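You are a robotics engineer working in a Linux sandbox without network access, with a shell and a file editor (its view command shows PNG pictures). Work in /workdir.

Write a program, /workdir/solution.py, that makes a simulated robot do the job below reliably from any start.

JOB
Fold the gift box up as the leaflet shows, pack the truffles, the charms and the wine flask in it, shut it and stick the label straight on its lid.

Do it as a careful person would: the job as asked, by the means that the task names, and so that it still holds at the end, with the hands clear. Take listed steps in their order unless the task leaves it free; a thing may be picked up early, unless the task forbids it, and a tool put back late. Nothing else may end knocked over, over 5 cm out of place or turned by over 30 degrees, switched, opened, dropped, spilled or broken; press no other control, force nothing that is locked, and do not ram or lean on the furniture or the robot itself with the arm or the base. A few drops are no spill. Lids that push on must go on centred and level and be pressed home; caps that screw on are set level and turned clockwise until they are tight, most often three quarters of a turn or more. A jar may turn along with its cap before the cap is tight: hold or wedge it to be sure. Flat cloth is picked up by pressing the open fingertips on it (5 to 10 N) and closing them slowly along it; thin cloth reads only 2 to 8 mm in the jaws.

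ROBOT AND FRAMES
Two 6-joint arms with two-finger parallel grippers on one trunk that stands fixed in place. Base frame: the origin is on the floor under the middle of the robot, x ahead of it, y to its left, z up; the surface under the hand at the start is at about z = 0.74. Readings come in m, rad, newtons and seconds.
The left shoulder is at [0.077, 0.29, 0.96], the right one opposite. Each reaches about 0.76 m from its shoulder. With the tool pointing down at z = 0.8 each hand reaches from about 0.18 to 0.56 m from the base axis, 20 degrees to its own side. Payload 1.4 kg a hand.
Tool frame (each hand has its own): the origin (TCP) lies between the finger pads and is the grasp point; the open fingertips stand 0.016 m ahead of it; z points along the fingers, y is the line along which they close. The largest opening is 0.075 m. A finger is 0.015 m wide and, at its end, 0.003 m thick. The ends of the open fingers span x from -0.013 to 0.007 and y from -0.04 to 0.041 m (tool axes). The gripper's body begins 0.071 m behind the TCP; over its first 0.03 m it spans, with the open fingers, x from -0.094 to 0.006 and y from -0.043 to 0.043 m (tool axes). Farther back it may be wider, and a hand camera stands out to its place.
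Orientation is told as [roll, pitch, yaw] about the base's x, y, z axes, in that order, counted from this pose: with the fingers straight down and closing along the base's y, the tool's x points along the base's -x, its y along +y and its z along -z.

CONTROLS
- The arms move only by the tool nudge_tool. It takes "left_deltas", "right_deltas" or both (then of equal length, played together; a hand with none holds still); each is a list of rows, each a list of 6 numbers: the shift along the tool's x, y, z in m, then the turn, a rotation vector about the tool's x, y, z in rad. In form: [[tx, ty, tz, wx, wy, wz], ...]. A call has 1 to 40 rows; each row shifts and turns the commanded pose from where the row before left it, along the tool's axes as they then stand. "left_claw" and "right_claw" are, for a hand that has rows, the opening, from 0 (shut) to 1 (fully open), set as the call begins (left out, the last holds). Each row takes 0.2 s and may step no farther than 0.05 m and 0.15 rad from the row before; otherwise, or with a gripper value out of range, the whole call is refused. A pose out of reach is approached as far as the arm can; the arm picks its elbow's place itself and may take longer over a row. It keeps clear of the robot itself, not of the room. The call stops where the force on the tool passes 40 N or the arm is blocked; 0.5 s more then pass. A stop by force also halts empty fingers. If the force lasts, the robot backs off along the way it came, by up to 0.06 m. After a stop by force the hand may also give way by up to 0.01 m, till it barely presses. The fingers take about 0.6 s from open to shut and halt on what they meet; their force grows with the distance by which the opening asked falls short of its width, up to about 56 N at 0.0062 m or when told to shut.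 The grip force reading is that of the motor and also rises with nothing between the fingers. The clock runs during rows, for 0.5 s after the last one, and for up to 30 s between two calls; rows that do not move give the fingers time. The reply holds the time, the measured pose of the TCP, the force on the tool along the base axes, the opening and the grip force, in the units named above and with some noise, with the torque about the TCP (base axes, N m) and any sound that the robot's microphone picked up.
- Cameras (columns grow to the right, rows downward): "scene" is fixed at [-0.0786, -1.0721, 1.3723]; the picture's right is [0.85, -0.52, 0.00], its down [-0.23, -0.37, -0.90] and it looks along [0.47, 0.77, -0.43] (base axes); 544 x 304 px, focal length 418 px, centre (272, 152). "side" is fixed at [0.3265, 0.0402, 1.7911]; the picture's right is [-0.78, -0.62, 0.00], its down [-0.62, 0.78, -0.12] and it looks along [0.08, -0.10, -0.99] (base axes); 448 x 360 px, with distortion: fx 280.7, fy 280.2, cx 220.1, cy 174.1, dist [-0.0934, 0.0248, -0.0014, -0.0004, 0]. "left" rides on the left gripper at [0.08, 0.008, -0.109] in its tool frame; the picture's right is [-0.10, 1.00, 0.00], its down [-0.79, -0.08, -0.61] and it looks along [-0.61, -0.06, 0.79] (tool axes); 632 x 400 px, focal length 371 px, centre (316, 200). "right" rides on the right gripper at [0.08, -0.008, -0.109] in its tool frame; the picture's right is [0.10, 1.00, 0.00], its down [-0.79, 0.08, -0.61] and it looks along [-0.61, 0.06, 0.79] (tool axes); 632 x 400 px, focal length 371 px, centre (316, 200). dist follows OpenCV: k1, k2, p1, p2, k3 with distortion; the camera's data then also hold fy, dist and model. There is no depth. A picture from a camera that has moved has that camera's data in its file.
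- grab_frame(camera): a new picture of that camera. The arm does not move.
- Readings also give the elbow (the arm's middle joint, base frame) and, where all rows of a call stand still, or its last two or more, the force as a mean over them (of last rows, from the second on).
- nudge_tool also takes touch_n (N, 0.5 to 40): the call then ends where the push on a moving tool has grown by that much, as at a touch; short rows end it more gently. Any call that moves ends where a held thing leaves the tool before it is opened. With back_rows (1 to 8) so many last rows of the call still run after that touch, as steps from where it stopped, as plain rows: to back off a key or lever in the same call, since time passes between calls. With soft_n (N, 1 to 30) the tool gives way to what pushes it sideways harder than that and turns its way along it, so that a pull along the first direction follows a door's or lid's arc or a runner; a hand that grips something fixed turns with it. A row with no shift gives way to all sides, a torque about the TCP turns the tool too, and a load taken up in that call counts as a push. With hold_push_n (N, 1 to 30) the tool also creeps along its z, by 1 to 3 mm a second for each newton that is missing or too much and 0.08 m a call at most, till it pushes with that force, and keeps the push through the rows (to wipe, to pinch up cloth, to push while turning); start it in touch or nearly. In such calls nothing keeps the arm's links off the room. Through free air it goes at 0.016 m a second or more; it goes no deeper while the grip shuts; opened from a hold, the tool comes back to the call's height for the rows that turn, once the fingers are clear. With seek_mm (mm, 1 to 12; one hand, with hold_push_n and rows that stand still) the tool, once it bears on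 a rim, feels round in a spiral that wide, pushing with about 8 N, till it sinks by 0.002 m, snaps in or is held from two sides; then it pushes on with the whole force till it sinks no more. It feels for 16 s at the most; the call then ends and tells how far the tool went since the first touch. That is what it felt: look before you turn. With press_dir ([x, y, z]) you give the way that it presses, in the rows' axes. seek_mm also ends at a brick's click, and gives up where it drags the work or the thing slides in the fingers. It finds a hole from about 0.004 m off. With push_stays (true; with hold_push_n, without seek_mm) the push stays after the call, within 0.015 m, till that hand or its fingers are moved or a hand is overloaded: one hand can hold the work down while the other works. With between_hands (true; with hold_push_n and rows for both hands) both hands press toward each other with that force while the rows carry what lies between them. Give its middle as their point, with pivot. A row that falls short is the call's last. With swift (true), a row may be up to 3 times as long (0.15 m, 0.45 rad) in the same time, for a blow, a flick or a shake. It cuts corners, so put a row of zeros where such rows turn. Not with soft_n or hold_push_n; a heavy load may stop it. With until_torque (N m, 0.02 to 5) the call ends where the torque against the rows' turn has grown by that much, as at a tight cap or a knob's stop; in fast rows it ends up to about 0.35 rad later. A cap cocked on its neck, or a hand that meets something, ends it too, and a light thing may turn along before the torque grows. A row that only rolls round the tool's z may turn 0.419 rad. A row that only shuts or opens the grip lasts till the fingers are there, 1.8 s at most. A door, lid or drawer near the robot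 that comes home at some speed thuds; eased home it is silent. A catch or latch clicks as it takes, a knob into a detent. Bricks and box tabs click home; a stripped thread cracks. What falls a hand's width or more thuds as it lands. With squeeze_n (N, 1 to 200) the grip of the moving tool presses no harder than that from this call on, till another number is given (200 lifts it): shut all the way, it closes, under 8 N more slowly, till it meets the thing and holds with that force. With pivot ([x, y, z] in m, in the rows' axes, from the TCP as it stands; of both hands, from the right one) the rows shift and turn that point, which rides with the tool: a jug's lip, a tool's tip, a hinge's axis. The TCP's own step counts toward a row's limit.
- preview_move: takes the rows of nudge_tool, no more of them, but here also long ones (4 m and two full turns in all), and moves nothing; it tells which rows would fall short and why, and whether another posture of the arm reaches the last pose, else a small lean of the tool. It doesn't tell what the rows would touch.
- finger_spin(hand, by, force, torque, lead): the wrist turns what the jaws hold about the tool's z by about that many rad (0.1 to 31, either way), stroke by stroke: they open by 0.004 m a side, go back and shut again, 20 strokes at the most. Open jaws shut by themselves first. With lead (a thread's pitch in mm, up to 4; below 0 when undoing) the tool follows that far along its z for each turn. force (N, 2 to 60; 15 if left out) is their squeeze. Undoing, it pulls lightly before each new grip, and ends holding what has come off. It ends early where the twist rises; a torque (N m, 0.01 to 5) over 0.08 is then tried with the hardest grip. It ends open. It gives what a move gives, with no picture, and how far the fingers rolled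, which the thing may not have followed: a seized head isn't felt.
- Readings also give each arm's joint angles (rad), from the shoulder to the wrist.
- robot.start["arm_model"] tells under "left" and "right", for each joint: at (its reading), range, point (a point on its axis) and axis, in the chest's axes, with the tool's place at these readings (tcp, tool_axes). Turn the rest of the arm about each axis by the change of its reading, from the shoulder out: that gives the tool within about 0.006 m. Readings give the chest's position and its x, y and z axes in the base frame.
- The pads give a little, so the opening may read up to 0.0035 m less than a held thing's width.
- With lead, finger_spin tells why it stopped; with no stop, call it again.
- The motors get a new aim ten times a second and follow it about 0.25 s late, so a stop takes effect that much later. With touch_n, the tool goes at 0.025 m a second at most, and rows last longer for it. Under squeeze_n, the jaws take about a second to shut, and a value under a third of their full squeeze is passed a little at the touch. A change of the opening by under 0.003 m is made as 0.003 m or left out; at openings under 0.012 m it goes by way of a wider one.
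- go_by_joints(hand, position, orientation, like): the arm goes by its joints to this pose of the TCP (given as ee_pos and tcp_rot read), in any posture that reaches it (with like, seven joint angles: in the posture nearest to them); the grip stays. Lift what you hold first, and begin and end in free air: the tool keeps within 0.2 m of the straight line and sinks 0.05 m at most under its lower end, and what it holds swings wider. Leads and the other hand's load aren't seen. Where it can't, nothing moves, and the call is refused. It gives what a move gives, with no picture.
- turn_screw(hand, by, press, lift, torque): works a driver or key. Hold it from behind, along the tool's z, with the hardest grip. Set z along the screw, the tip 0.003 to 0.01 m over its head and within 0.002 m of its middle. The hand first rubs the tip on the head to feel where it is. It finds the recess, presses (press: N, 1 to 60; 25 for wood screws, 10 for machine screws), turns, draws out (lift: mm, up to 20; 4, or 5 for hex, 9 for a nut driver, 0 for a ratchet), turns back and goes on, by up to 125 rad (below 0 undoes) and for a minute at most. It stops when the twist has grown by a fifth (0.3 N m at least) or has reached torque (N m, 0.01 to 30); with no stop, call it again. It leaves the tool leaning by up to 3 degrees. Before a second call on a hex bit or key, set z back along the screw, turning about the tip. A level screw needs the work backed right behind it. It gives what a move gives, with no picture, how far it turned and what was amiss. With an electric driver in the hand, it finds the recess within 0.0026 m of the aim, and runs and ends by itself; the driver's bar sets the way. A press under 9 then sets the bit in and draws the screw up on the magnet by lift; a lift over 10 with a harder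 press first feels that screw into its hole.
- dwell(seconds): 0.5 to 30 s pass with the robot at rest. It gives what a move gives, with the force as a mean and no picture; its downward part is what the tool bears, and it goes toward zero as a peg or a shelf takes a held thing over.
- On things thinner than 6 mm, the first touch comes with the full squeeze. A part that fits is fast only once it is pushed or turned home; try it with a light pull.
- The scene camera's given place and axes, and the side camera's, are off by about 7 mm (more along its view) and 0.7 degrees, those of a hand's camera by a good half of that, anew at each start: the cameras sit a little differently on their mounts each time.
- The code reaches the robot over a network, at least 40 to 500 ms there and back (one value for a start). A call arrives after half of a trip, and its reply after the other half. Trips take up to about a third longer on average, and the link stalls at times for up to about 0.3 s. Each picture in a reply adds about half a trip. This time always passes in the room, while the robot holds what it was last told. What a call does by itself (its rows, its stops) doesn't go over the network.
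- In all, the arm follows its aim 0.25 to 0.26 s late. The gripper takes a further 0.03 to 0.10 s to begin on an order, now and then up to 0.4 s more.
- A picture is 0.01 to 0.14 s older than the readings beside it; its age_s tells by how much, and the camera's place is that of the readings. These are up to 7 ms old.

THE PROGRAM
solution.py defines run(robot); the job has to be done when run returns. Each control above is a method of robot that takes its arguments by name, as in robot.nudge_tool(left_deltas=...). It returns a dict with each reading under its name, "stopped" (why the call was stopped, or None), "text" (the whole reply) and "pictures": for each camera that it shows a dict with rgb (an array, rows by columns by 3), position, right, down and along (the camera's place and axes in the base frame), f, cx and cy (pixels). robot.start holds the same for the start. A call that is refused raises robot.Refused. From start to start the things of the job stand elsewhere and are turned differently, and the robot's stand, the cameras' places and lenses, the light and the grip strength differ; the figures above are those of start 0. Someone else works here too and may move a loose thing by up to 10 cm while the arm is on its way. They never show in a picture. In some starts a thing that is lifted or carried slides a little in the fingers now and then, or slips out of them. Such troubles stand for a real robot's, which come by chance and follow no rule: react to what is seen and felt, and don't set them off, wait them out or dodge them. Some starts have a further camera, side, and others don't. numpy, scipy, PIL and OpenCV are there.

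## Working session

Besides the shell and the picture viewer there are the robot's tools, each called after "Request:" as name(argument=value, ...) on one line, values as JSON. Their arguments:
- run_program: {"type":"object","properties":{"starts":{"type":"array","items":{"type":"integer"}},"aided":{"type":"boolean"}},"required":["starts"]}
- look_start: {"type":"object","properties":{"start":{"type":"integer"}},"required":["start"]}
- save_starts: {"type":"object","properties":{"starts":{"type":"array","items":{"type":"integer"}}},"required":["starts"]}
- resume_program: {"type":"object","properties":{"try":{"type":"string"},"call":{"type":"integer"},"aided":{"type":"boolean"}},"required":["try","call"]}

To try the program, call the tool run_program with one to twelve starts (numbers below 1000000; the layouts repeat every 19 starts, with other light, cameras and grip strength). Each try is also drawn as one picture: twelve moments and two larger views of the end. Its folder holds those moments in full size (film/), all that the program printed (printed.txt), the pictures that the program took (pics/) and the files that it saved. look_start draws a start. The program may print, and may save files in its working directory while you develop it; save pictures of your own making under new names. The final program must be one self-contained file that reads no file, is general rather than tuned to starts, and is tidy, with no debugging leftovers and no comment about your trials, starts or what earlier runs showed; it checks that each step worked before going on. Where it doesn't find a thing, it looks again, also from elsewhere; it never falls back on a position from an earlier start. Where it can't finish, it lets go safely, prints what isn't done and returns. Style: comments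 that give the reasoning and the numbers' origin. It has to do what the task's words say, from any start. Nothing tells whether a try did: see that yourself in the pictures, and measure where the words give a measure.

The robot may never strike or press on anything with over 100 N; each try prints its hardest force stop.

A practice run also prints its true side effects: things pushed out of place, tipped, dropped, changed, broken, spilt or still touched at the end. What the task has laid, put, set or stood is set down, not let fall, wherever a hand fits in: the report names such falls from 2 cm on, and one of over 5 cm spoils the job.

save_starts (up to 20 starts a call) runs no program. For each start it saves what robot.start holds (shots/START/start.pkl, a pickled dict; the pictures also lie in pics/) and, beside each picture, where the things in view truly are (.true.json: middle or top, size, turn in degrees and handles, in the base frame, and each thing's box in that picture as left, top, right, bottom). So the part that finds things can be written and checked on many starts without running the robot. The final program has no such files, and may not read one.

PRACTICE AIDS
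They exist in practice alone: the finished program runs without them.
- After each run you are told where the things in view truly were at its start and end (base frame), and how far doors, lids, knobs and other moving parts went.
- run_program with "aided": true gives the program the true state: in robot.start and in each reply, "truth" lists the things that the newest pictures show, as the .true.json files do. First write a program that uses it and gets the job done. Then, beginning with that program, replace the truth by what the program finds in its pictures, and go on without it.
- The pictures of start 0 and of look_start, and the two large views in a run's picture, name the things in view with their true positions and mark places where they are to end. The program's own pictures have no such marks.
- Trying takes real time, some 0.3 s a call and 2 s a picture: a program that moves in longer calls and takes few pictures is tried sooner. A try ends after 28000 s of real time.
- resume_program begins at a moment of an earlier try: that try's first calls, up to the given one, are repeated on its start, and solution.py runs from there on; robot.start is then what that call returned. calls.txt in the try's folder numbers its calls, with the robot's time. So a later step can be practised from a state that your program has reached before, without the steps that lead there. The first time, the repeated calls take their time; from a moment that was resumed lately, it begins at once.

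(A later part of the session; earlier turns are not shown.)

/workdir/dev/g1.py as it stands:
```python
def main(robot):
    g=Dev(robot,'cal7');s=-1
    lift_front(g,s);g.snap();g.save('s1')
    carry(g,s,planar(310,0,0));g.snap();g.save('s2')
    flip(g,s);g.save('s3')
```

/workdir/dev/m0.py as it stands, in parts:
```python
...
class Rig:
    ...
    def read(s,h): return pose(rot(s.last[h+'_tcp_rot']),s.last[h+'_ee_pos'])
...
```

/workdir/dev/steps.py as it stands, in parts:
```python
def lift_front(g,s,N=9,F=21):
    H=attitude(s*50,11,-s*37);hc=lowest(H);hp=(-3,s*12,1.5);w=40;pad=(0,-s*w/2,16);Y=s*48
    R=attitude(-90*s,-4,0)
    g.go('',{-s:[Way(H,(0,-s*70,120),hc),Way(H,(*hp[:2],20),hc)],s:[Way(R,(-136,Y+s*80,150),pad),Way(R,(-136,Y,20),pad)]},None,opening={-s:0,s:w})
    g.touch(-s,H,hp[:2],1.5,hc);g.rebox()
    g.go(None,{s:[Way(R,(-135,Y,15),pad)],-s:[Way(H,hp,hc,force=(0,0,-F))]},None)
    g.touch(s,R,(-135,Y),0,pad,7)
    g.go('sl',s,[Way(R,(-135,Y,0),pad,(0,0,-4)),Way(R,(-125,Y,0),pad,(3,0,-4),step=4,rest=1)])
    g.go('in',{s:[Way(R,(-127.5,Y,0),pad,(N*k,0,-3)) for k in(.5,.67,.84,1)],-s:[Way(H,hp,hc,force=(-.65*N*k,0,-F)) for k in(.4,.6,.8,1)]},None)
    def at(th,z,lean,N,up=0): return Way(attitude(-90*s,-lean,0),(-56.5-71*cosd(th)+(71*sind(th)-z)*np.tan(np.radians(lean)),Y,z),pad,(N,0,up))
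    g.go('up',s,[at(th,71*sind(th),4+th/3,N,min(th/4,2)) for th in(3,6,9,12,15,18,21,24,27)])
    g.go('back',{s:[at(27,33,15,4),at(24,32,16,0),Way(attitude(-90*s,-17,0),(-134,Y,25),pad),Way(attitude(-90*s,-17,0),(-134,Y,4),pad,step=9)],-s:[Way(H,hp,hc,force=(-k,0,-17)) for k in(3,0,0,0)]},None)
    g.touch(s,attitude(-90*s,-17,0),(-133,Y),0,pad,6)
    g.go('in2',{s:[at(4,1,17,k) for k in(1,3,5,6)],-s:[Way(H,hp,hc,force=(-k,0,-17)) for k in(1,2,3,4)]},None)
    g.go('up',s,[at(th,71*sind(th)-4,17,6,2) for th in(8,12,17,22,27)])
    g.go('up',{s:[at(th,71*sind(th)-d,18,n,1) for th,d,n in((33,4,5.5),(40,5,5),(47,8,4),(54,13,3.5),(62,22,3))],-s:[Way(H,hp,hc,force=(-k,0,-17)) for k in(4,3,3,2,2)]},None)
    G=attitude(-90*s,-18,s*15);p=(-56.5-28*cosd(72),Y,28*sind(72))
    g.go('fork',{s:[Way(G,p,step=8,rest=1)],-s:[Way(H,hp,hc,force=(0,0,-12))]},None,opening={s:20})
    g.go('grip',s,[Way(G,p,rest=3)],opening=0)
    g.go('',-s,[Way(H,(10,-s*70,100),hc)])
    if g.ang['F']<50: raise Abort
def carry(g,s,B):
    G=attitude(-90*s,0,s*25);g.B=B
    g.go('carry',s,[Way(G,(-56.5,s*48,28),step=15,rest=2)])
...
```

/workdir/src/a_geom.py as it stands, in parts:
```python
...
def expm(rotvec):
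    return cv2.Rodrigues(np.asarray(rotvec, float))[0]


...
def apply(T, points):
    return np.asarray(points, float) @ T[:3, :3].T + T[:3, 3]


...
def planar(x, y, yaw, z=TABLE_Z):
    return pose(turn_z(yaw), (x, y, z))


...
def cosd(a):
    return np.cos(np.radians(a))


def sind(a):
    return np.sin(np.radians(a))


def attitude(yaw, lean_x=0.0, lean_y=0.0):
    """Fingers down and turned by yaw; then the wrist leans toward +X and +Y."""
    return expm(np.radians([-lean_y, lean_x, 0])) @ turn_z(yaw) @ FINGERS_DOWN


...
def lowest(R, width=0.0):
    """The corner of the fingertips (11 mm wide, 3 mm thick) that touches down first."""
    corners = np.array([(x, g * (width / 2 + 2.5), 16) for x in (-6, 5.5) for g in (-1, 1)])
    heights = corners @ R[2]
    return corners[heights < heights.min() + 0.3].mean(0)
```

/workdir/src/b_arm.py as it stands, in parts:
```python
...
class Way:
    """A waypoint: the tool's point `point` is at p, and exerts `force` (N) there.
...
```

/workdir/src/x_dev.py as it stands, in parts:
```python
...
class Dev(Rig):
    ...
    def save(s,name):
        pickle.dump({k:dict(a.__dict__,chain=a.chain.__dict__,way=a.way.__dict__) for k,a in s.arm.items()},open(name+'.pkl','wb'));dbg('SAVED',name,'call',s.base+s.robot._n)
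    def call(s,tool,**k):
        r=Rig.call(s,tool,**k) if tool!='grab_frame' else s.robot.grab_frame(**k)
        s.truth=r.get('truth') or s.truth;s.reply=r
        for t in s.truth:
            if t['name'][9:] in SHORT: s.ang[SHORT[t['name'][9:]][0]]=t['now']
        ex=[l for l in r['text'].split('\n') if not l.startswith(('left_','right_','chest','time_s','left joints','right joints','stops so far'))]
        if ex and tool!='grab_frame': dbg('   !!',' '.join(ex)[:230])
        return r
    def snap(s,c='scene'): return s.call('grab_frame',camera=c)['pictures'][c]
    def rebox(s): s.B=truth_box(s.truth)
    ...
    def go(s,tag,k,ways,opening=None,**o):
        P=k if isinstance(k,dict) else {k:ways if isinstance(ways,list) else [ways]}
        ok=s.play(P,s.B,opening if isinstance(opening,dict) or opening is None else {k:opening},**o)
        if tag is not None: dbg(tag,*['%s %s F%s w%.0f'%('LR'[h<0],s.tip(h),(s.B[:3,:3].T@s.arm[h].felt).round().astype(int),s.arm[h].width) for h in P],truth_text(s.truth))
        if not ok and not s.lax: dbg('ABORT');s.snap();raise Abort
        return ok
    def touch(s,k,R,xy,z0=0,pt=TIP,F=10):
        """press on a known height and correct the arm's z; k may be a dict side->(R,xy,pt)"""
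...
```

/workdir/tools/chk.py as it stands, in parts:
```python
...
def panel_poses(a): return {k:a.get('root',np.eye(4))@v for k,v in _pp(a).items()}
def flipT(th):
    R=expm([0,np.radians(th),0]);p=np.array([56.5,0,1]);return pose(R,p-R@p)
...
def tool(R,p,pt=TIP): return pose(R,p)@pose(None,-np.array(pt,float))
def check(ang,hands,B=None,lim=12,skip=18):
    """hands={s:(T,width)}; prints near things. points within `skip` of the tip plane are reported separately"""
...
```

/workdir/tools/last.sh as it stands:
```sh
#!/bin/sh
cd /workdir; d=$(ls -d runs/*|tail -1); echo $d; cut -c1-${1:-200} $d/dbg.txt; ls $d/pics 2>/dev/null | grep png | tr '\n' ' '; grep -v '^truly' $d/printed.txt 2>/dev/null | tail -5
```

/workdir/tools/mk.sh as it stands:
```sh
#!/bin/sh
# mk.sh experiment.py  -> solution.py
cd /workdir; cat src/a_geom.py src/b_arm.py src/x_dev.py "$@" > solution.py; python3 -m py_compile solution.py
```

```bash
/workdir/tools/last.sh
```

```text
runs/038_start7
 L [ -4.0 -11.5  21.5] F[-3  3  2] w0 R [-136.1  -48.9   19.5] F[-2 -2  0] w40 box(383 24 741 y20 t0)
  touch 1 dz 2.2 Fz 13.9
  touch -1 dz 1.2 Fz 6.9
sl R [-129.3  -47.7   -0.1] F[-7 -1  5] w40 box(383 24 741 y20 t0)
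in R [-127.0  -47.7    0.3] F[-11   0   3] w41 L [-10.7  -0.8  -4.9] F[ 7  3 27] w0 box(383 24 741 y20 t0)
up R [-77.5 -40.2  45.6] F[ 1  1 -1] w40 F=4 box(383 24 741 y20 t0)
back R [-133.6  -47.8    4.4] F[ 0 -1  2] w40 L [-4.9 -4.2 -2.1] F[ 2  3 23] w0 F=4 box(383 24 741 y20 t0)
  touch -1 dz -0.2 Fz 9.9
in2 R [-126.4  -48.7    1.6] F[-7  2 -1] w41 L [-9.0 -2.3 -3.1] F[ 5  5 23] w0 F=4 box(383 24 741 y20 t0)
up R [-119.1  -48.8   28.9] F[-7  0 -3] w41 F=27 box(383 24 741 y20 t0)
up R [-90.3 -51.4  40.2] F[-7 -1  2] w40 L [-6.9 -3.0 -3.0] F[ 4  4 24] w0 F=58 box(383 24 741 y20 t0)
fork R [-72.7 -47.9  23.6] F[ 0  2 -1] w20 L [-4.5 -5.1 -0.8] F[ 2  3 18] w0 F=61 box(383 24 741 y20 t0)
grip R [-67.8 -47.6  25.5] F[-1  0 -2] w2 F=73 box(383 24 741 y20 t0)
 L [10.0 70.6 99.0] F[ 2 -1 -2] w0 F=72 box(387 24 742 y19 t1)
SAVED s1 call 36
carry R [-36.0 -46.5  31.7] F[3 2 4] w2 F=84 box(337 4 751 y3 t4) ro=3 rt=2
SAVED s2 call 38
 L [115.8  75.9  16.5] F[3 0 0] w0 F=84 box(336 3 750 y3 t4) ro=3
  touch 1 dz 0.2 Fz 10.8
hold L [110.9  77.5  -1.8] F[ 0 -2 21] w0 B=3 F=82 box(333 1 744 y3 t3)
f15 R [-30.0 -46.2  58.0] F[-1  0 -4] w2 B=16 F=73 box(335 2 757 y3 t16)
f30 R [-14.8 -46.0  84.4] F[-4  0 -1] w2 B=31 F=62 box(341 2 771 y3 t31)
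f48 R [  9.1 -46.4 108.7] F[-5  2  0] w2 B=47 F=48 box(351 2 784 y3 t48)
f66 R [ 36.1 -46.2 125.3] F[-7  2  2] w2 B=63 F=34 box(365 3 792 y3 t64)
f84 R [ 58.7 -46.1 132.1] F[-9  4  3] w2 B=75 F=25 box(375 3 796 y3 t75)
off L [129.1 259.9 189.7] F[ 1  0 -1] w0 B=45 F=45 box(420 -11 801 y1 t51)
f102 R [ 87.2 -57.8 126.1] F[-2 -1 -1] w2 B=45 F=51 box(430 -15 798 y1 t50)
f120 R [113.2 -53.6 119.1] F[0 1 0] w2 B=45 F=54 box(456 -10 792 y0 t49)
f140 R [119.3 -50.7 100.4] F[-6 -1  2] w2 B=41 F=68 box(464 -5 781 y0 t41) lo=2
b90 R [ 59.6 -51.6 136.0] F[ 3  2 -1] w2 B=42 F=54 box(404 -9 809 y0 t49)
b50 R [-11.4 -49.3 112.6] F[3 1 0] w2 B=43 F=57 box(336 -6 788 y0 t46)
b0 R [-55.6 -45.0  29.6] F[ 1 -1  3] w2 B=29 F=88 box(316 0 743 y0 t2)
SAVED s3 call 56
045_scene.png 047_scene.png 058_scene.png 064_scene.png 069_scene.png 
```

```bash
cd /workdir; cat > /tmp/a.py <<'E'
import sys,re;sys.path.insert(0,'/workdir/tools')
from chk import *
for xc,yc,s in((300,-140,-1),(300,20,1),(300,-140,1)):
  B=planar(xc,yc,0);print('B',xc,yc,s)
  for hy,lx,ly,Yh in((90,15,35,80),(90,20,42,84)):
    H=attitude(s*hy,lx,-s*ly);h=(tool(H,(120,-s*Yh,1.5),lowest(H)),0)
    for th,lam in((0,0),(45,10),(95,5),(105,5),(140,8)):
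        F=flipT(th);ridge=apply(F,(-56.5,s*48,1));R=expm([0,np.radians(lam),0])@attitude(-90*s,0,s*25);T=tool(R,ridge+27*np.array([sind(lam),0,cosd(lam)]))
        ang={'root':F,'back':th,'front':90+lam-th}
        print(th,re.sub(r'L front:[01]@\S+|R front:[01]@\S+|\(back:\d\)|@\S+','',check(ang,{s:(T,2),-s:h} if th<110 else{s:(T,2)},B)))
E
python3 /tmp/a.py
```

```text
B 300 -140 -1
0  | L  | hands:108 ctl:141
45  | L  | hands:93 ctl:133
95  | L  | hands:91 ctl:86
105  | L floor:6 front:6  frontEL:9 outerL:8 | hands:88 ctl:80
140 
0  | L  (backEL:5) wingL:12 | hands:126 ctl:154
45  | L  (backEL:5) wingL:12 | hands:107 ctl:155
95  | L  (backEL:5) wingL:12 | hands:110 ctl:111
105  | L  (backEL:5) wingL:12 | hands:106 ctl:105
140 
B 300 20 1
0  | R  | hands:108 ctl:145
45  | R  | hands:92 ctl:133
95  | R  | hands:91 ctl:84
105  | R floor:6 front:6  frontER:8 outerR:8 | hands:88 ctl:76
140 
0  | R  (backER:5) wingR:12 | hands:126 ctl:158
45  | R  (backER:5) wingR:12 | hands:107 ctl:155
95  | R  (backER:5) wingR:12 | hands:110 ctl:111
105  | R  (backER:5) wingR:12 | hands:106 ctl:103
140 
B 300 -140 1
0  | R  | hands:108 ctl:153
45  | R  | hands:92 ctl:114
95  | R  | hands:91 ctl:93
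105  | R floor:6 front:6  frontER:8 outerR:8 | hands:88 ctl:84
140 L REACH e13 j4:14 front:1
0  | R  (backER:5) wingR:12 | hands:126 ctl:165
45  | R  (backER:5) wingR:12 | hands:107 ctl:132
95  | R  (backER:5) wingR:12 | hands:110 ctl:117
105  | R  (backER:5) wingR:12 | hands:106 ctl:113
140 L REACH e13 j4:14 front:1
```

```bash
cd /workdir; python3 - <<'E'
t=open('dev/steps.py').read()
t=t.replace("G=attitude(-90*s,-18,s*15);p=","G=grasp(s,-18);p=")
a=t.index('def carry')
t=t[:a]+'''def grasp(s,lam): return expm([0,np.radians(lam),0])@attitude(-90*s,0,s*25)
def carry(g,s,B):
    g.B=B
    def at(lam,z): return Way(grasp(s,lam),(-56.5+28*sind(lam),s*48,z+28*cosd(lam)),step=15,rest=2)
    g.go('carry',s,[at(-15,3)]);g.go('down',s,[at(-5,0)]);g.snap();g.rebox()
def flip(g,s,top=140):
    H=attitude(s*90,20,-s*40);hc=lowest(H);hp=(119,-s*82,1.5);Y=s*48
    g.go('',-s,[Way(H,(117,-s*130,90),hc),Way(H,(*hp[:2],15),hc)]);g.touch(-s,H,hp[:2],1.5,hc)
    g.go('hold',-s,[Way(H,hp,hc,(0,0,-17))])
    def at(th,Fr=0,Ft=0):
        lam=min(th/3-5,8);u=np.array([-cosd(th),0,sind(th)]);t=np.array([sind(th),0,cosd(th)])
        return Way(grasp(s,lam),np.array([56.5,Y,1])+113*u+27*np.array([sind(lam),0,cosd(lam)]),force=Ft*t-Fr*u,step=12)
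    for ths in((5,10,15,20,25,30),(36,42,48,54,60,66),(72,78,84,90,97,104)): g.go('f%d'%ths[-1],s,[at(th,min(th/10,10),3) for th in ths])
    g.go('off',-s,[Way(H,(150,-s*140,70),hc)]);g.go('off',-s,[Way(attitude(s*45,-10,-s*20),(130,-s*270,190),hc)])
    for ths in((110,116,122),(128,134,top)): g.go('f%d'%ths[-1],s,[at(th,10 if th<120 else 7,3) for th in ths])
    g.snap()
    for ths in((130,120,110,100,90),(80,70,60,50),(40,30,20,10,0)): g.go('b%d'%ths[-1],s,[at(th,3 if th>60 else 0,-1) for th in ths])
    g.snap()
'''
open('dev/steps.py','w').write(t)
E
sed -i 's/planar(310,0,0)/planar(295,0,0)/' dev/g1.py; tools/mk.sh dev/steps.py dev/g1.py
```

```text
(no output)
```

Request:
resume_program(try="012_start7", call=19, aided=true)

```text
start 7: the program ran to its end; ended at 90 s after 35 calls; force stops 0; side effects: gift box front is still touched; picture: runs/039_start7/film.png
truly, at the start (base frame, m): gift box middle [0.383, 0.024, 0.741], turned -70.0 degrees; truffles middle [0.388, 0.352, 0.753], turned 74.0 degrees; gift box inside top [0.387, 0.026, 0.743], turned -70.0 degrees; charms middle [0.47, 0.328, 0.753], turned 74.0 degrees; wine flask middle [0.307, 0.376, 0.755], turned 164.0 degrees; label middle [0.395, -0.358, 0.815], turned -105.0 degrees; gift box left inner wall middle [0.313, 0.218, 0.741], turned to 0.0 degrees (shut 90.0, open 0.0); gift box left wall top middle [0.326, 0.182, 0.741], turned to 0.0 degrees (shut 90.0, open 0.0); gift box left outer wall middle [0.339, 0.146, 0.741], turned to -0.0 degrees (shut 90.0, open 0.0); gift box front wall middle [0.297, -0.007, 0.741], turned to 0.0 degrees (shut 90.0, open 0.0); gift box right front ear middle [0.338, -0.115, 0.741], turned to -0.0 degrees (shut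 90.0, open 0.0); gift box left back ear middle [0.429, 0.164, 0.741], turned to 0.0 degrees (shut 90.0, open 0.0); gift box left front ear middle [0.259, 0.101, 0.741], turned to -0.0 degrees (shut 90.0, open 0.0); gift tray middle [0.388, 0.352, 0.746], turned 74.0 degrees; gift box right outer wall middle [0.428, -0.097, 0.741], turned to -0.0 degrees (shut 90.0, open 0.0); gift box left lid wing middle [0.517, 0.189, 0.741], turned to 0.0 degrees (shut 90.0, open 0.0)
truly, at the end (base frame, m): gift box middle [0.31, 0.006, 0.742], turned -89.0 degrees; truffles middle [0.388, 0.352, 0.753], turned 74.0 degrees; gift box inside top [0.314, 0.006, 0.744], turned -89.0 degrees; charms middle [0.47, 0.328, 0.753], turned 74.0 degrees; wine flask middle [0.307, 0.376, 0.755], turned 164.0 degrees; label middle [0.395, -0.358, 0.815], turned -105.0 degrees; gift box front wall middle [0.25, 0.005, 0.778], turned to 83.6 degrees (shut 90.0, open 0.0); gift box right front ear middle [0.251, -0.11, 0.777], turned to 0.0 degrees (shut 90.0, open 0.0); gift box right outer wall middle [0.311, -0.123, 0.742], turned to 0.3 degrees (shut 90.0, open 0.0); gift box right wall top middle [0.312, -0.162, 0.743], turned to -0.0 degrees (shut 90.0, open 0.0); gift box back wall middle [0.387, 0.007, 0.77], turned to 54.8 degrees (shut 90.0, open 0.0); gift box right back ear middle [0.388, -0.108, 0.769], turned to 0.1 degrees (shut 90.0, open 0.0); gift box left front ear middle [0.249, 0.12, 0.777], turned to 0.0 degrees (shut 90.0, open 0.0); gift box right inner wall middle [0.312, -0.2, 0.743], turned to -0.0 degrees (shut 90.0, open 0.0); gift box left lid wing middle [0.438, 0.116, 0.843], turned to 1.3 degrees (shut 90.0, open 0.0); gift box left outer wall middle [0.308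, 0.135, 0.743], turned to 0.5 degrees (shut 90.0, open 0.0)
truly, parts that move: gift box left inner wall turns from 90 (shut) to 0 (open) degrees: 0 at the start, 0 to 0 on the way, -0 at the end; gift box left wall top turns from 90 (shut) to 0 (open) degrees: 0 at the start, 0 to 0 on the way, -0 at the end; gift box left outer wall turns from 90 (shut) to 0 (open) degrees: -0 at the start, -0 to 1.1 on the way, 0.5 at the end; gift box front wall turns from 90 (shut) to 0 (open) degrees: 0 at the start, -37.8 to 83.6 on the way, 83.6 at the end; gift box right front ear turns from 90 (shut) to 0 (open) degrees: -0 at the start, -0 to -0 on the way, 0 at the end; gift box left back ear turns from 90 (shut) to 0 (open) degrees: 0 at the start, 0 to 1.2 on the way, 1.2 at the end; gift box left front ear turns from 90 (shut) to 0 (open) degrees: -0 at the start, -0 to -0 on the way, 0 at the end; gift box right outer wall turns from 90 (shut) to 0 (open) degrees: -0 at the start, -1.7 to 0.3 on the way, 0.3 at the end
```

```bash
/workdir/tools/last.sh | tail -n +9
```

```text
  touch -1 dz -0.3 Fz 10.2
in2 R [-125.6  -48.7    2.6] F[-9  0  1] w41 L [-8.8 -2.2 -3.1] F[ 5  4 23] w0 F=8 box(383 24 741 y20 t0)
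up R [-115.9  -48.9   30.3] F[-6 -1 -2] w41 F=31 box(383 24 741 y20 t0)
up R [-88.8 -51.0  41.3] F[-7 -1  2] w40 L [-6.7 -3.6 -2.6] F[ 4  4 24] w0 F=59 box(383 24 741 y20 t0)
fork R [-72.3 -46.4  24.7] F[-1  1  0] w20 L [-4.4 -5.4 -0.9] F[ 1  5 17] w0 F=61 box(383 24 741 y20 t0)
grip R [-68.2 -46.7  25.8] F[0 1 0] w2 F=72 box(383 24 741 y20 t0)
 L [10.5 70.7 99.3] F[ 3 -2 -1] w0 F=71 box(386 25 742 y20 t0)
SAVED s1 call 36
carry R [-58.0 -43.4  32.9] F[2 1 0] w2 B=3 F=70 box(306 3 744 y1 t3)
down R [-53.7 -44.0  30.3] F[1 1 2] w2 F=82 box(305 3 743 y0 t1)
SAVED s2 call 40
 L [118.8  82.3  16.1] F[-2  0  0] w0 F=82 box(305 3 743 y0 t1)
  touch 1 dz 1.7 Fz 11.9
hold L [120.0  86.3  -1.7] F[-1  0 22] w0 F=82 box(305 2 743 y0 t1)
f30 R [-40.5 -50.5  84.5] F[-8 -4  0] w2 B=12 F=73 L=10 box(313 0 777 y2 t23)
f66 R [ 17.2 -52.1 128.9] F[-7 -4  3] w2 B=62 F=35 box(341 -1 795 y3 t63)
f104 R [ 72.4 -51.8 136.0] F[-4 -3 10] w2 B=91 F=11 box(367 0 798 y3 t91)
off L [149.6 140.2  71.2] F[3 1 0] w0 F=10 box(368 0 798 y3 t92)
off L [128.9 269.3 188.3] F[-2  0 -2] w0 B=92 F=10 box(368 0 798 y3 t92)
f122 R [116.1 -48.3 123.7] F[-1 -2  8] w2 B=117 F=-19 box(393 1 792 y2 t117)
f140 R [138.6 -47.5 100.6] F[-2 -2 10] w2 B=137 F=-38 box(403 3 780 y0 t137)
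b90 R [ 57.0 -46.2 139.3] F[3 1 1] w2 B=90 F=9 box(360 3 798 y0 t90)
b50 R [-16.5 -45.4 116.1] F[1 0 3] w2 B=55 F=46 box(322 4 787 y0 t53)
b0 R [-58.1 -44.5  29.2] F[-1 -1  3] w2 B=55 F=84 box(310 6 742 y1 t1)
SAVED s3 call 55
045_scene.png 048_scene.png 049_scene.png 063_scene.png 068_scene.png 
```

```bash
cd /workdir
cat > /tmp/a.py <<'E'
import sys,re;sys.path.insert(0,'/workdir/tools')
from chk import *
def grasp(s,lam): return expm([0,np.radians(lam),0])@attitude(-90*s,0,s*25)
def C(*a,**k): return re.sub(r'R front:[01]@\S+','',check(*a,**k))
for yc in(0,-140):
  B=planar(305,yc,0);s=-1;h=1
  for lam in(30,42,50): print('over',lam,C({'front':90+lam,'back':55},{s:(tool(grasp(s,lam),(-56.5+28*sind(lam),s*48,28*cosd(lam))),2)},B))
  A=(tool(grasp(s,0),(-56.5,s*48,28)),2)
  for ph,yaw,lx,ly in((0,-70,-15,25),(45,-60,-15,25),(90,-50,-8,30),(120,-50,0,33),(140,-50,0,38)):
    p=np.array([-56.5,90,45])+36*np.array([sind(ph),cosd(ph),0])+3*np.array([-cosd(ph),sind(ph),0])
    print('fe',ph,C({'front':90,'back':55,('front ear',1):ph},{s:A,h:(tool(attitude(yaw,lx,ly),p),0)},B))
  for ph,wall,yaw,lx,ly in((0,55,0,0,52),(0,85,0,0,52),(30,90,-10,-5,50),(60,90,-25,-15,45),(90,90,-45,-22,38),(120,85,-50,-25,35),(135,80,-50,-30,30)):
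    T=panel_poses({'back':wall,('back ear',1):ph})['back ear',1];p=apply(T,(56.5+22,128,-4))
    print('be',ph,wall,p,C({'front':90,'back':wall,('front ear',1):80,('back ear',1):ph},{s:A,h:(tool(attitude(yaw,lx,ly),p),0)},B))
E
python3 /tmp/a.py
```

```text
over 30 
over 42 
over 50  back:4@-92,-50,-78 lid:4@-59,-25,-194 lid:arm-1 tuck:12@-66,-18,-200 tuck:arm3 wingR:0@-44,-30,-200 wingR:arm-2
fe 0  | L shelf:-7 frontEL:3@-18,0,-2 | hands:58 ctl:92
fe 45  | L shelf:5 frontEL:1@-16,-6,-2 | hands:51 ctl:88
fe 90  | L frontEL:3@-7,-7,-2 | hands:42 ctl:78
fe 120  | L frontEL:4@-5,-7,-2 | hands:32 ctl:70
fe 140  | L front:11@5,-15,-18 frontEL:3@5,-12,-12 | hands:32 ctl:65
be 0 55 [ 73.2 128.0  16.2]  | L backEL:0@-8,-8,-6 wingL:9@-51,-50,-55 | hands:168 ctl:211
be 0 85 [ 63.4 128.0  22.5]  | L backEL:0@3,-8,-5 | hands:163 ctl:204
be 30 90 [ 41.8 125.4  23.0]  | L backEL:3@5,-7,-2 wingL:5@-31,-50,-55 | hands:148 ctl:182
be 60 90 [ 26.1 113.3  23.0]  | L backEL:7@3,-7,-2 wingL:0@-61,-15,-41 | hands:118 ctl:147
be 90 90 [18.5 95.0 23.0]  | L frontEL:7@-3,-15,-21 backEL:2@-20,-6,-2 wingL:0@-71,36,-71 | hands:60 ctl:107
be 120 85 [23.1 75.3 26.0]  | L front:11@6,-50,-55 lid:4@-92,32,-55 frontEL:2@5,-24,-41 backEL:3@-20,-6,-2 wingL:0@-92,40,-60 | hands:31 ctl:80
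be 135 80 [30.4 66.7 27.9]  | L front:11@6,-50,-60 lid:6@-92,50,-55 frontEL:11@6,-22,-55 backEL:5@-20,6,-2 wingL:6@-92,50,-55 | hands:14 ctl:62
over 30 
over 42 
over 50  back:4@-92,-50,-78 lid:4@-59,-25,-194 lid:arm-8 tuck:12@-66,-18,-200 tuck:arm-13 wingR:0@-44,-30,-200 wingR:arm-7
fe 0  | L shelf:-7 frontEL:3@-18,0,-2 | hands:58 ctl:92
fe 45  | L shelf:5 frontEL:1@-16,-6,-2 | hands:51 ctl:88
fe 90  | L frontEL:3@-7,-7,-2 | hands:42 ctl:81
fe 120  | L frontEL:4@-5,-7,-2 | hands:32 ctl:70
fe 140  | L front:11@5,-15,-18 frontEL:3@5,-12,-12 | hands:32 ctl:65
be 0 55 [ 73.2 128.0  16.2]  | L backEL:0@-8,-8,-6 wingL:9@-51,-50,-55 | hands:168 ctl:215
be 0 85 [ 63.4 128.0  22.5]  | L backEL:0@3,-8,-5 | hands:163 ctl:208
be 30 90 [ 41.8 125.4  23.0]  | L backEL:3@5,-7,-2 wingL:5@-31,-50,-55 | hands:148 ctl:188
be 60 90 [ 26.1 113.3  23.0]  | L backEL:7@3,-7,-2 wingL:0@-61,-15,-41 | hands:118 ctl:154
be 90 90 [18.5 95.0 23.0]  | L frontEL:7@-3,-15,-21 backEL:2@-20,-6,-2 wingL:0@-71,36,-71 | hands:60 ctl:107
be 120 85 [23.1 75.3 26.0]  | L front:11@6,-50,-55 lid:4@-92,32,-55 frontEL:2@5,-24,-41 backEL:3@-20,-6,-2 wingL:0@-92,40,-60 | hands:31 ctl:80
be 135 80 [30.4 66.7 27.9]  | L front:11@6,-50,-60 lid:6@-92,50,-55 frontEL:11@6,-22,-55 backEL:5@-20,6,-2 wingL:6@-92,50,-55 | hands:14 ctl:62
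```

```bash
cd /workdir; cat > /tmp/a.py <<'E'
import sys,re;sys.path.insert(0,'/workdir/tools')
from chk import *
def grasp(s,lam): return expm([0,np.radians(lam),0])@attitude(-90*s,0,s*25)
def C(*a,**k): return re.sub(r'R front:[01]@\S+','',check(*a,**k))
for yc in(0,-140):
  B=planar(320,yc,0);s=-1;h=1
  A=(tool(grasp(s,0),(-56.5,s*65,28)),2)
  for ph,wall,yaw,lx,ly in((0,55,10,0,50),(0,90,10,0,50),(30,90,25,-5,48),(60,90,42,-12,45),(90,90,55,-17,42),(120,85,60,-20,42),(135,80,60,-22,42)):
    T=panel_poses({'back':wall,('back ear',1):ph})['back ear',1];p=apply(T,(56.5+22,130,-4))
    print('be',ph,wall,p,C({'front':90,'back':wall,('front ear',1):0,('back ear',1):ph},{s:A,h:(tool(attitude(yaw,lx,ly),p),0)},B,lim=18))
E
python3 /tmp/a.py
```

```text
be 0 55 [ 73.2 130.0  16.2]  frontER:1@5,1,-31 | L table:12 backEL:1@-5,-7,-3 wingL:14@-41,-50,-55 | hands:186 ctl:229
be 0 90 [ 61.5 130.0  23.0]  frontER:1@5,1,-31 | L backEL:1@5,-5,-4 wingL:16@6,-50,-55 | hands:180 ctl:221
be 30 90 [ 40.8 127.1  23.0]  frontER:1@5,1,-31 | L table:13 backEL:6@5,-7,-2 wingL:13@2,-50,-55 | hands:171 ctl:217
be 60 90 [ 24.4 114.3  23.0]  frontER:1@5,1,-31 | L table:9 backEL:9@5,-7,-2 wingL:14@-7,-50,-55 innerL:8@-92,50,-55 | hands:140 ctl:204
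be 90 90 [16.5 95.0 23.0]  frontER:1@5,1,-31 | L table:8 backEL:11@5,-7,-2 wingL:14@-17,-50,-55 innerL:7@-92,50,-55 | hands:108 ctl:170
be 120 85 [21.4 74.3 26.2]  frontER:1@5,1,-31 | L table:7 frontEL:10@6,50,-70 backEL:13@5,-7,-2 wingL:11@-31,-50,-55 innerL:6@-92,50,-55 | hands:86 ctl:147
be 135 80 [29.0 65.3 28.2]  frontER:1@5,1,-31 | L table:9 frontEL:14@6,50,-77 backEL:15@5,-7,-2 wingL:8@-41,-50,-55 topL:16@-75,50,-55 innerL:8@-92,50,-55 | hands:77 ctl:137
be 0 55 [ 73.2 130.0  16.2]  frontER:1@5,1,-31 | L table:12 backEL:1@-5,-7,-3 wingL:14@-41,-50,-55 | hands:186 ctl:236
be 0 90 [ 61.5 130.0  23.0]  frontER:1@5,1,-31 | L backEL:1@5,-5,-4 wingL:16@6,-50,-55 | hands:180 ctl:229
be 30 90 [ 40.8 127.1  23.0]  frontER:1@5,1,-31 | L table:13 backEL:6@5,-7,-2 wingL:13@2,-50,-55 | hands:171 ctl:223
be 60 90 [ 24.4 114.3  23.0]  frontER:1@5,1,-31 | L table:9 backEL:9@5,-7,-2 wingL:14@-7,-50,-55 innerL:8@-92,50,-55 | hands:140 ctl:204
be 90 90 [16.5 95.0 23.0]  frontER:1@5,1,-31 | L table:8 backEL:11@5,-7,-2 wingL:14@-17,-50,-55 innerL:7@-92,50,-55 | hands:108 ctl:175
be 120 85 [21.4 74.3 26.2]  frontER:1@5,1,-31 | L table:7 frontEL:10@6,50,-70 backEL:13@5,-7,-2 wingL:11@-31,-50,-55 innerL:6@-92,50,-55 | hands:86 ctl:150
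be 135 80 [29.0 65.3 28.2]  frontER:1@5,1,-31 | L table:9 frontEL:14@6,50,-77 backEL:15@5,-7,-2 wingL:8@-41,-50,-55 topL:16@-75,50,-55 innerL:8@-92,50,-55 | hands:77 ctl:140
```

```bash
cd /workdir; cat >> dev/steps.py <<'E'
def over_front(g,s,Y=48):
    def at(lam,F=0): return Way(grasp(s,lam),(-56.5+28*sind(lam),s*Y,1+28*cosd(lam)),force=(0,0,-F),step=10)
    g.go('ov',s,[at(0,4),at(30,5),at(46,5)]);g.go('ov',s,[at(20,5),at(0,10)])
def back_ear(g,h,top=130):
    def at(ph,wall,yaw,lx,ly,gap=4,F=0,r=26):
        T=panel_poses({'back':wall,('back ear',h):ph})['back ear',h];return Way(attitude(h*yaw,lx,h*ly),apply(T,(56.5+r,h*128,-gap)),force=F*T[:3,2],step=8)
    w=at(0,55,10,0,49,16)
    g.go('',h,[Way(w.R,w.p+[0,h*70,70]),w],opening=0)
    for a in((0,70,10,0,49,4,1),(0,90,10,0,49,4,2),(30,90,25,-5,47,4,3),(60,90,42,-12,43,4,2),(90,90,55,-17,40,4,2),(115,88,60,-20,40,4,2),(top,86,60,-22,40,4,2)): g.go('be%d'%a[0],h,at(*a))
    g.snap()
    w=at(90,85,55,-17,40,12);g.go('',h,[w,Way(w.R,w.p+[-10,h*70,70],step=20)]);g.snap()
def front_ear(g,h,top=138):
    def at(ph,yaw,lx,ly,gap=4,F=0):
        T=panel_poses({'front':90,('front ear',h):ph})['front ear',h];return Way(attitude(h*yaw,lx,h*ly),apply(T,(-56.5-42,h*126,-gap)),force=F*T[:3,2],step=8)
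    w=at(0,-70,-10,25,15)
    g.go('',h,[Way(w.R,w.p+[0,h*50,90]),w],opening=0)
    for a in((0,-70,-10,25,4,2),(22,-65,-12,25,4,3),(45,-60,-14,25,4,3),(68,-55,-12,27,4,2),(90,-50,-10,30,4,2),(115,-50,-8,33,4,2),(top,-50,-8,38,4,2)): g.go('fe%d'%a[0],h,at(*a))
    w=at(85,-50,-10,30,12);g.go('',h,[at(110,-50,-8,33),w,Way(w.R,w.p+[0,h*50,80],step=20)]);g.snap()
E
cat > dev/g3.py <<'E'
def main(robot):
    g=Dev(robot,'039_start7/s3',55);s=-1;g.rebox()
    over_front(g,s);g.snap();g.rebox()
    back_ear(g,1);g.rebox();front_ear(g,1);g.save('s4')
E
tools/mk.sh dev/steps.py dev/g3.py
```

```text
(no output)
```

Request:
resume_program(try="039_start7", call=55, aided=true)

```text
refused: call: 1 to 54 in that try
```

```bash
/workdir/tools/last.sh
```

```text
runs/039_start7
 L [ -4.0 -11.5  21.5] F[-3  3  2] w0 R [-136.1  -48.9   19.5] F[-2 -2  0] w40 box(383 24 741 y20 t0)
  touch 1 dz 2.2 Fz 13.9
  touch -1 dz 1.2 Fz 6.9
sl R [-129.3  -47.7   -0.1] F[-7 -1  5] w40 box(383 24 741 y20 t0)
in R [-127.0  -47.7    0.4] F[-11   0   1] w41 L [-10.8  -0.5  -5.3] F[ 7  4 27] w0 box(383 24 741 y20 t0)
up R [-118.7  -48.6   33.5] F[-11   0   0] w41 F=27 box(383 24 741 y20 t0)
back R [-133.7  -47.8    4.7] F[ 0 -1  1] w40 L [-5.0 -4.3 -2.2] F[ 2  4 24] w0 F=7 box(383 24 741 y20 t0)
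  touch -1 dz -0.3 Fz 10.2
in2 R [-125.6  -48.7    2.6] F[-9  0  1] w41 L [-8.8 -2.2 -3.1] F[ 5  4 23] w0 F=8 box(383 24 741 y20 t0)
up R [-115.9  -48.9   30.3] F[-6 -1 -2] w41 F=31 box(383 24 741 y20 t0)
up R [-88.8 -51.0  41.3] F[-7 -1  2] w40 L [-6.7 -3.6 -2.6] F[ 4  4 24] w0 F=59 box(383 24 741 y20 t0)
fork R [-72.3 -46.4  24.7] F[-1  1  0] w20 L [-4.4 -5.4 -0.9] F[ 1  5 17] w0 F=61 box(383 24 741 y20 t0)
grip R [-68.2 -46.7  25.8] F[0 1 0] w2 F=72 box(383 24 741 y20 t0)
 L [10.5 70.7 99.3] F[ 3 -2 -1] w0 F=71 box(386 25 742 y20 t0)
SAVED s1 call 36
carry R [-58.0 -43.4  32.9] F[2 1 0] w2 B=3 F=70 box(306 3 744 y1 t3)
down R [-53.7 -44.0  30.3] F[1 1 2] w2 F=82 box(305 3 743 y0 t1)
SAVED s2 call 40
 L [118.8  82.3  16.1] F[-2  0  0] w0 F=82 box(305 3 743 y0 t1)
  touch 1 dz 1.7 Fz 11.9
hold L [120.0  86.3  -1.7] F[-1  0 22] w0 F=82 box(305 2 743 y0 t1)
f30 R [-40.5 -50.5  84.5] F[-8 -4  0] w2 B=12 F=73 L=10 box(313 0 777 y2 t23)
f66 R [ 17.2 -52.1 128.9] F[-7 -4  3] w2 B=62 F=35 box(341 -1 795 y3 t63)
f104 R [ 72.4 -51.8 136.0] F[-4 -3 10] w2 B=91 F=11 box(367 0 798 y3 t91)
off L [149.6 140.2  71.2] F[3 1 0] w0 F=10 box(368 0 798 y3 t92)
off L [128.9 269.3 188.3] F[-2  0 -2] w0 B=92 F=10 box(368 0 798 y3 t92)
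f122 R [116.1 -48.3 123.7] F[-1 -2  8] w2 B=117 F=-19 box(393 1 792 y2 t117)
f140 R [138.6 -47.5 100.6] F[-2 -2 10] w2 B=137 F=-38 box(403 3 780 y0 t137)
b90 R [ 57.0 -46.2 139.3] F[3 1 1] w2 B=90 F=9 box(360 3 798 y0 t90)
b50 R [-16.5 -45.4 116.1] F[1 0 3] w2 B=55 F=46 box(322 4 787 y0 t53)
b0 R [-58.1 -44.5  29.2] F[-1 -1  3] w2 B=55 F=84 box(310 6 742 y1 t1)
SAVED s3 call 55
045_scene.png 048_scene.png 049_scene.png 063_scene.png 068_scene.png 
```

```bash
cd /workdir; tail -4 runs/039_start7/calls.txt; sed -i "s/'039_start7\/s3',55/'039_start7\/s3',54/" dev/g3.py; tools/mk.sh dev/steps.py dev/g3.py
```

```text
51 85.1 s nudge_tool
52 87.5 s nudge_tool
53 90.1 s nudge_tool
54 90.3 s grab_frame
```

Request:
resume_program(try="039_start7", call=54, aided=true)

```text
start 7: the program ran to its end; ended at 131 s after 24 calls; force stops 0; side effects: gift box front is still touched; picture: runs/040_start7/film.png
truly, at the start (base frame, m): gift box middle [0.383, 0.024, 0.741], turned -70.0 degrees; truffles middle [0.388, 0.352, 0.753], turned 74.0 degrees; gift box inside top [0.387, 0.026, 0.743], turned -70.0 degrees; charms middle [0.47, 0.328, 0.753], turned 74.0 degrees; wine flask middle [0.307, 0.376, 0.755], turned 164.0 degrees; label middle [0.395, -0.358, 0.815], turned -105.0 degrees; gift box left inner wall middle [0.313, 0.218, 0.741], turned to 0.0 degrees (shut 90.0, open 0.0); gift box left wall top middle [0.326, 0.182, 0.741], turned to 0.0 degrees (shut 90.0, open 0.0); gift box left outer wall middle [0.339, 0.146, 0.741], turned to -0.0 degrees (shut 90.0, open 0.0); gift box front wall middle [0.297, -0.007, 0.741], turned to 0.0 degrees (shut 90.0, open 0.0); gift box right front ear middle [0.338, -0.115, 0.741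], turned to -0.0 degrees (shut 90.0, open 0.0); gift box left back ear middle [0.429, 0.164, 0.741], turned to 0.0 degrees (shut 90.0, open 0.0); gift box left front ear middle [0.259, 0.101, 0.741], turned to -0.0 degrees (shut 90.0, open 0.0); gift tray middle [0.388, 0.352, 0.746], turned 74.0 degrees; gift box right outer wall middle [0.428, -0.097, 0.741], turned to -0.0 degrees (shut 90.0, open 0.0); gift box left lid wing middle [0.517, 0.189, 0.741], turned to 0.0 degrees (shut 90.0, open 0.0)
truly, at the end (base frame, m): gift box middle [0.318, 0.005, 0.741], turned -90.0 degrees; truffles middle [0.388, 0.352, 0.753], turned 74.0 degrees; gift box inside top [0.322, 0.005, 0.743], turned -90.0 degrees; charms middle [0.47, 0.328, 0.753], turned 74.0 degrees; wine flask middle [0.307, 0.376, 0.755], turned 164.0 degrees; label middle [0.395, -0.358, 0.815], turned -105.0 degrees; gift box front wall middle [0.261, 0.005, 0.777], turned to 89.2 degrees (shut 90.0, open 0.0); gift box right front ear middle [0.261, -0.11, 0.776], turned to -0.5 degrees (shut 90.0, open 0.0); gift box right outer wall middle [0.318, -0.124, 0.742], turned to 0.1 degrees (shut 90.0, open 0.0); gift box left front ear middle [0.285, 0.104, 0.776], turned to 67.7 degrees (shut 90.0, open 0.0); gift box right wall top middle [0.318, -0.163, 0.742], turned to -0.0 degrees (shut 90.0, open 0.0); gift box left wall top middle [0.319, 0.173, 0.742], turned to -0.0 degrees (shut 90.0, open 0.0); gift box left back ear middle [0.374, 0.106, 0.782], turned to 62.3 degrees (shut 90.0, open 0.0); gift box left outer wall middle [0.319, 0.134, 0.742], turned to 0.0 degrees (shut 90.0, open 0.0); gift box back wall middle [0.393, 0.005, 0.772], turned to 58.6 degrees (shut 90.0, open 0.0);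 gift box left inner wall middle [0.319, 0.211, 0.742], turned to -0.0 degrees (shut 90.0, open 0.0)
truly, parts that move: gift box left inner wall turns from 90 (shut) to 0 (open) degrees: 0 at the start, 0 to 0 on the way, -0 at the end; gift box left wall top turns from 90 (shut) to 0 (open) degrees: 0 at the start, 0 to 0 on the way, -0 at the end; gift box left outer wall turns from 90 (shut) to 0 (open) degrees: -0 at the start, -0 to 1.1 on the way, 0 at the end; gift box front wall turns from 90 (shut) to 0 (open) degrees: 0 at the start, -37.8 to 134.8 on the way, 89.2 at the end; gift box right front ear turns from 90 (shut) to 0 (open) degrees: -0 at the start, -0.5 to -0 on the way, -0.5 at the end; gift box left back ear turns from 90 (shut) to 0 (open) degrees: 0 at the start, -0.3 to 122.4 on the way, 62.3 at the end; gift box left front ear turns from 90 (shut) to 0 (open) degrees: -0 at the start, -0.5 to 132.7 on the way, 67.7 at the end; gift box right outer wall turns from 90 (shut) to 0 (open) degrees: -0 at the start, -1.7 to 0.3 on the way, 0.1 at the end
```

```bash
/workdir/tools/last.sh; tail -3 $(ls -d /workdir/runs/*|tail -1)/calls.txt
```

```text
runs/040_start7
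ov R [-35.3 -46.6  19.1] F[-4 -1  6] w2 B=40 F=135 box(316 8 741 y1 t0)
ov R [-54.1 -46.1  27.2] F[ 2  1 10] w2 B=44 F=89 box(318 7 741 y1 t0)
 L [ 85.2 129.4  10.7] F[ 3  0 -1] w0 B=45 F=89 box(317 6 741 y0 t0)
be0 L [ 67.6 129.2  22.8] F[-2  1  2] w0 F=90 box(317 6 742 y0 t0) lbe=10
be0 L [ 56.7 129.2  25.7] F[ 3  1 -2] w0 B=70 F=90 box(317 6 742 y1 t0) lbe=15
be30 L [ 35.5 124.0  28.1] F[ 2  1 -2] w0 B=73 F=89 box(317 6 742 y1 t0) lbe=40
be60 L [ 22.9 111.3  28.2] F[ 2  1 -2] w0 B=72 F=89 box(317 6 741 y1 t0) lbe=63
be90 L [17.0 92.8 29.6] F[-1  2  2] w0 B=64 F=89 box(317 6 741 y1 t0) lbe=90
be115 L [22.3 76.5 31.9] F[0 1 1] w0 B=61 F=89 box(317 6 741 y1 t0) lbe=110
be130 L [28.5 68.1 32.6] F[ 0  1 -2] w0 B=59 F=89 box(317 6 741 y1 t0) lbe=122
 L [  9.6 173.2 100.2] F[ 0  0 -3] w0 F=89 box(317 6 741 y1 t0) lbe=62
 L [-73.9 126.5  43.8] F[ 0 -1  2] w0 B=59 F=89 box(317 6 741 y1 t0) lbe=62
fe0 L [-57.6 126.0  44.2] F[-5  3  2] w0 B=59 F=89 box(317 6 741 y1 t0) lbe=62 lfe=17
fe22 L [-42.3 122.0  46.2] F[-3  1  0] w0 B=59 F=89 box(318 5 741 y0 t0) lbe=62 lfe=38
fe45 L [-30.7 112.9  47.3] F[-3  1  1] w0 B=59 F=89 box(318 5 741 y0 t0) lbe=62 lfe=60
fe68 L [-24.6 103.9  46.2] F[-3  1  3] w0 B=59 F=89 box(318 5 741 y0 t0) lbe=62 lfe=77
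fe90 L [-23.0  91.3  45.6] F[-2  3  0] w0 B=59 F=89 box(318 5 741 y0 t0) lbe=62 lfe=93
fe115 L [-25.3  77.7  44.8] F[-1  3  0] w0 B=59 F=89 box(318 5 741 y0 t0) lbe=62 lfe=112
fe138 L [-32.4  65.7  44.1] F[1 1 2] w0 B=59 F=89 box(318 5 741 y0 t0) lbe=62 lfe=133
 L [-22.1 156.7 123.0] F[ 0 -1 -2] w0 B=59 F=89 box(318 5 741 y0 t0) lbe=62 lfe=68
SAVED s4 call 79
070_scene.png 073_scene.png 084_scene.png 086_scene.png 098_scene.png 76 127.5 s nudge_tool
77 130.4 s nudge_tool
78 130.6 s grab_frame
```

```bash
cd /workdir; sed -i 's/s.base+s.robot._n)/s.base+s.robot._n-1)/' src/x_dev.py; cat >> dev/steps.py <<'E'
def side_lift(g,h,X=-8):
    w=40;pad=(0,h*w/2,16);R=attitude(0,0,h*5)
    g.go('',h,[Way(R,(X,h*247,110),pad),Way(R,(X,h*247,15),pad)],opening=w);g.touch(h,R,(X,h*247),0,pad,7)
    g.go('sl',h,[Way(R,(X,h*247,0),pad,(0,0,-4)),Way(R,(X,h*238,0),pad,(0,-h*3,-4),step=4,rest=1)])
    def at(th,N): return Way(attitude(0,0,h*(5+th/3)),(X,h*(93.4+146*cosd(th)),146*sind(th)),pad,N*np.array([0,-h*cosd(th),-sind(th)])+min(th/10,1.3)*np.array([0,-h*sind(th),cosd(th)]))
    g.go('up',h,[at(th,4.5) for th in(0,2,4,7,10,14,18,23,28,33,38)])
    g.go('back',h,[at(36,1),Way(attitude(0,0,h*20),(X,h*245,75),pad)])
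def side_raise(g,h,X=-8):
    def at(th,r,ly,F=0): return Way(attitude(0,0,h*ly),(X,h*(93.4+r*cosd(th)+4*sind(th)),r*sind(th)-4*cosd(th)),force=F*np.array([0,-h*sind(th),cosd(th)]),step=12)
    R=attitude(0,0,h*35)
    g.go('',h,[Way(R,(X,h*255,60)),Way(R,(X,h*250,16)),Way(R,(X,h*230,16),step=8)],opening=0)
    for a in((15,136,35,1),(30,132,35,1.5),(45,128,35,1.5),(60,125,32,1.5),(75,124,28,1.5),(90,122,22,2)): g.go('o%d'%a[0],h,at(*a))
def side_roll(g,h,X=-8):
    w=75;tip=(0,-h*(w/2+1.5),16)
    def at(ps,r,ly,F=0,pt=tip):
        n=np.array([0,-h*sind(ps),cosd(ps)]);return Way(attitude(0,0,h*ly),np.array([X,h*(90+r*cosd(ps)),71+r*sind(ps)])-3*n,pt,F*n,step=10)
    a=at(100,50,20,2);g.go('sh',h,[Way(a.R,a.p+[0,h*2,0],tip)]);g.go('open',h,[Way(a.R,a.p,tip,rest=2)],opening=w)
    for a in((110,50,20,3),(130,50,18,3),(150,50,15,3),(170,50,12,3),(190,52,8,3),(210,54,4,3)): g.go('i%d'%a[0],h,at(*a))
    g.snap()
    R=attitude(0,0,0)
    for wd,z in((55,36),(35,28),(18,22),(0,20)): g.go('p%d'%wd,h,[Way(R,(X,h*(93.4-wd/2+(3 if wd else -3)),z),rest=2)],opening=wd)
    g.snap();g.go('rel',h,[Way(R,(X,h*90,20),rest=2)],opening=40);g.go('',h,[Way(R,(X,h*90,130))]);g.snap()
E
cat > dev/g4.py <<'E'
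def main(robot):
    g=Dev(robot,'040_start7/s4',78);s=-1;h=1;g.rebox()
    def at(ph,yaw,lx,ly,gap=4,F=0):
        T=panel_poses({'front':90,('front ear',h):ph})['front ear',h];return Way(attitude(h*yaw,lx,h*ly),apply(T,(-56.5-42,h*126,-gap)),force=F*T[:3,2],step=8)
    g.go('',h,[at(60,-55,-12,27,14),at(90,-50,-10,30,4,2),at(115,-50,-8,33,4,2),at(140,-50,-8,38,4,2)]);g.call('dwell',seconds=20);g.go('held',h,at(140,-50,-8,38,4,2))
    w=at(85,-50,-10,30,12);g.go('',h,[at(110,-50,-8,33),w,Way(w.R,w.p+[0,h*50,80],step=20)])
    side_lift(g,h);g.snap();g.save('s5');side_raise(g,h);g.snap();g.save('s6');side_roll(g,h);g.save('s7')
E
tools/mk.sh dev/steps.py dev/g4.py
```

```text
(no output)
```

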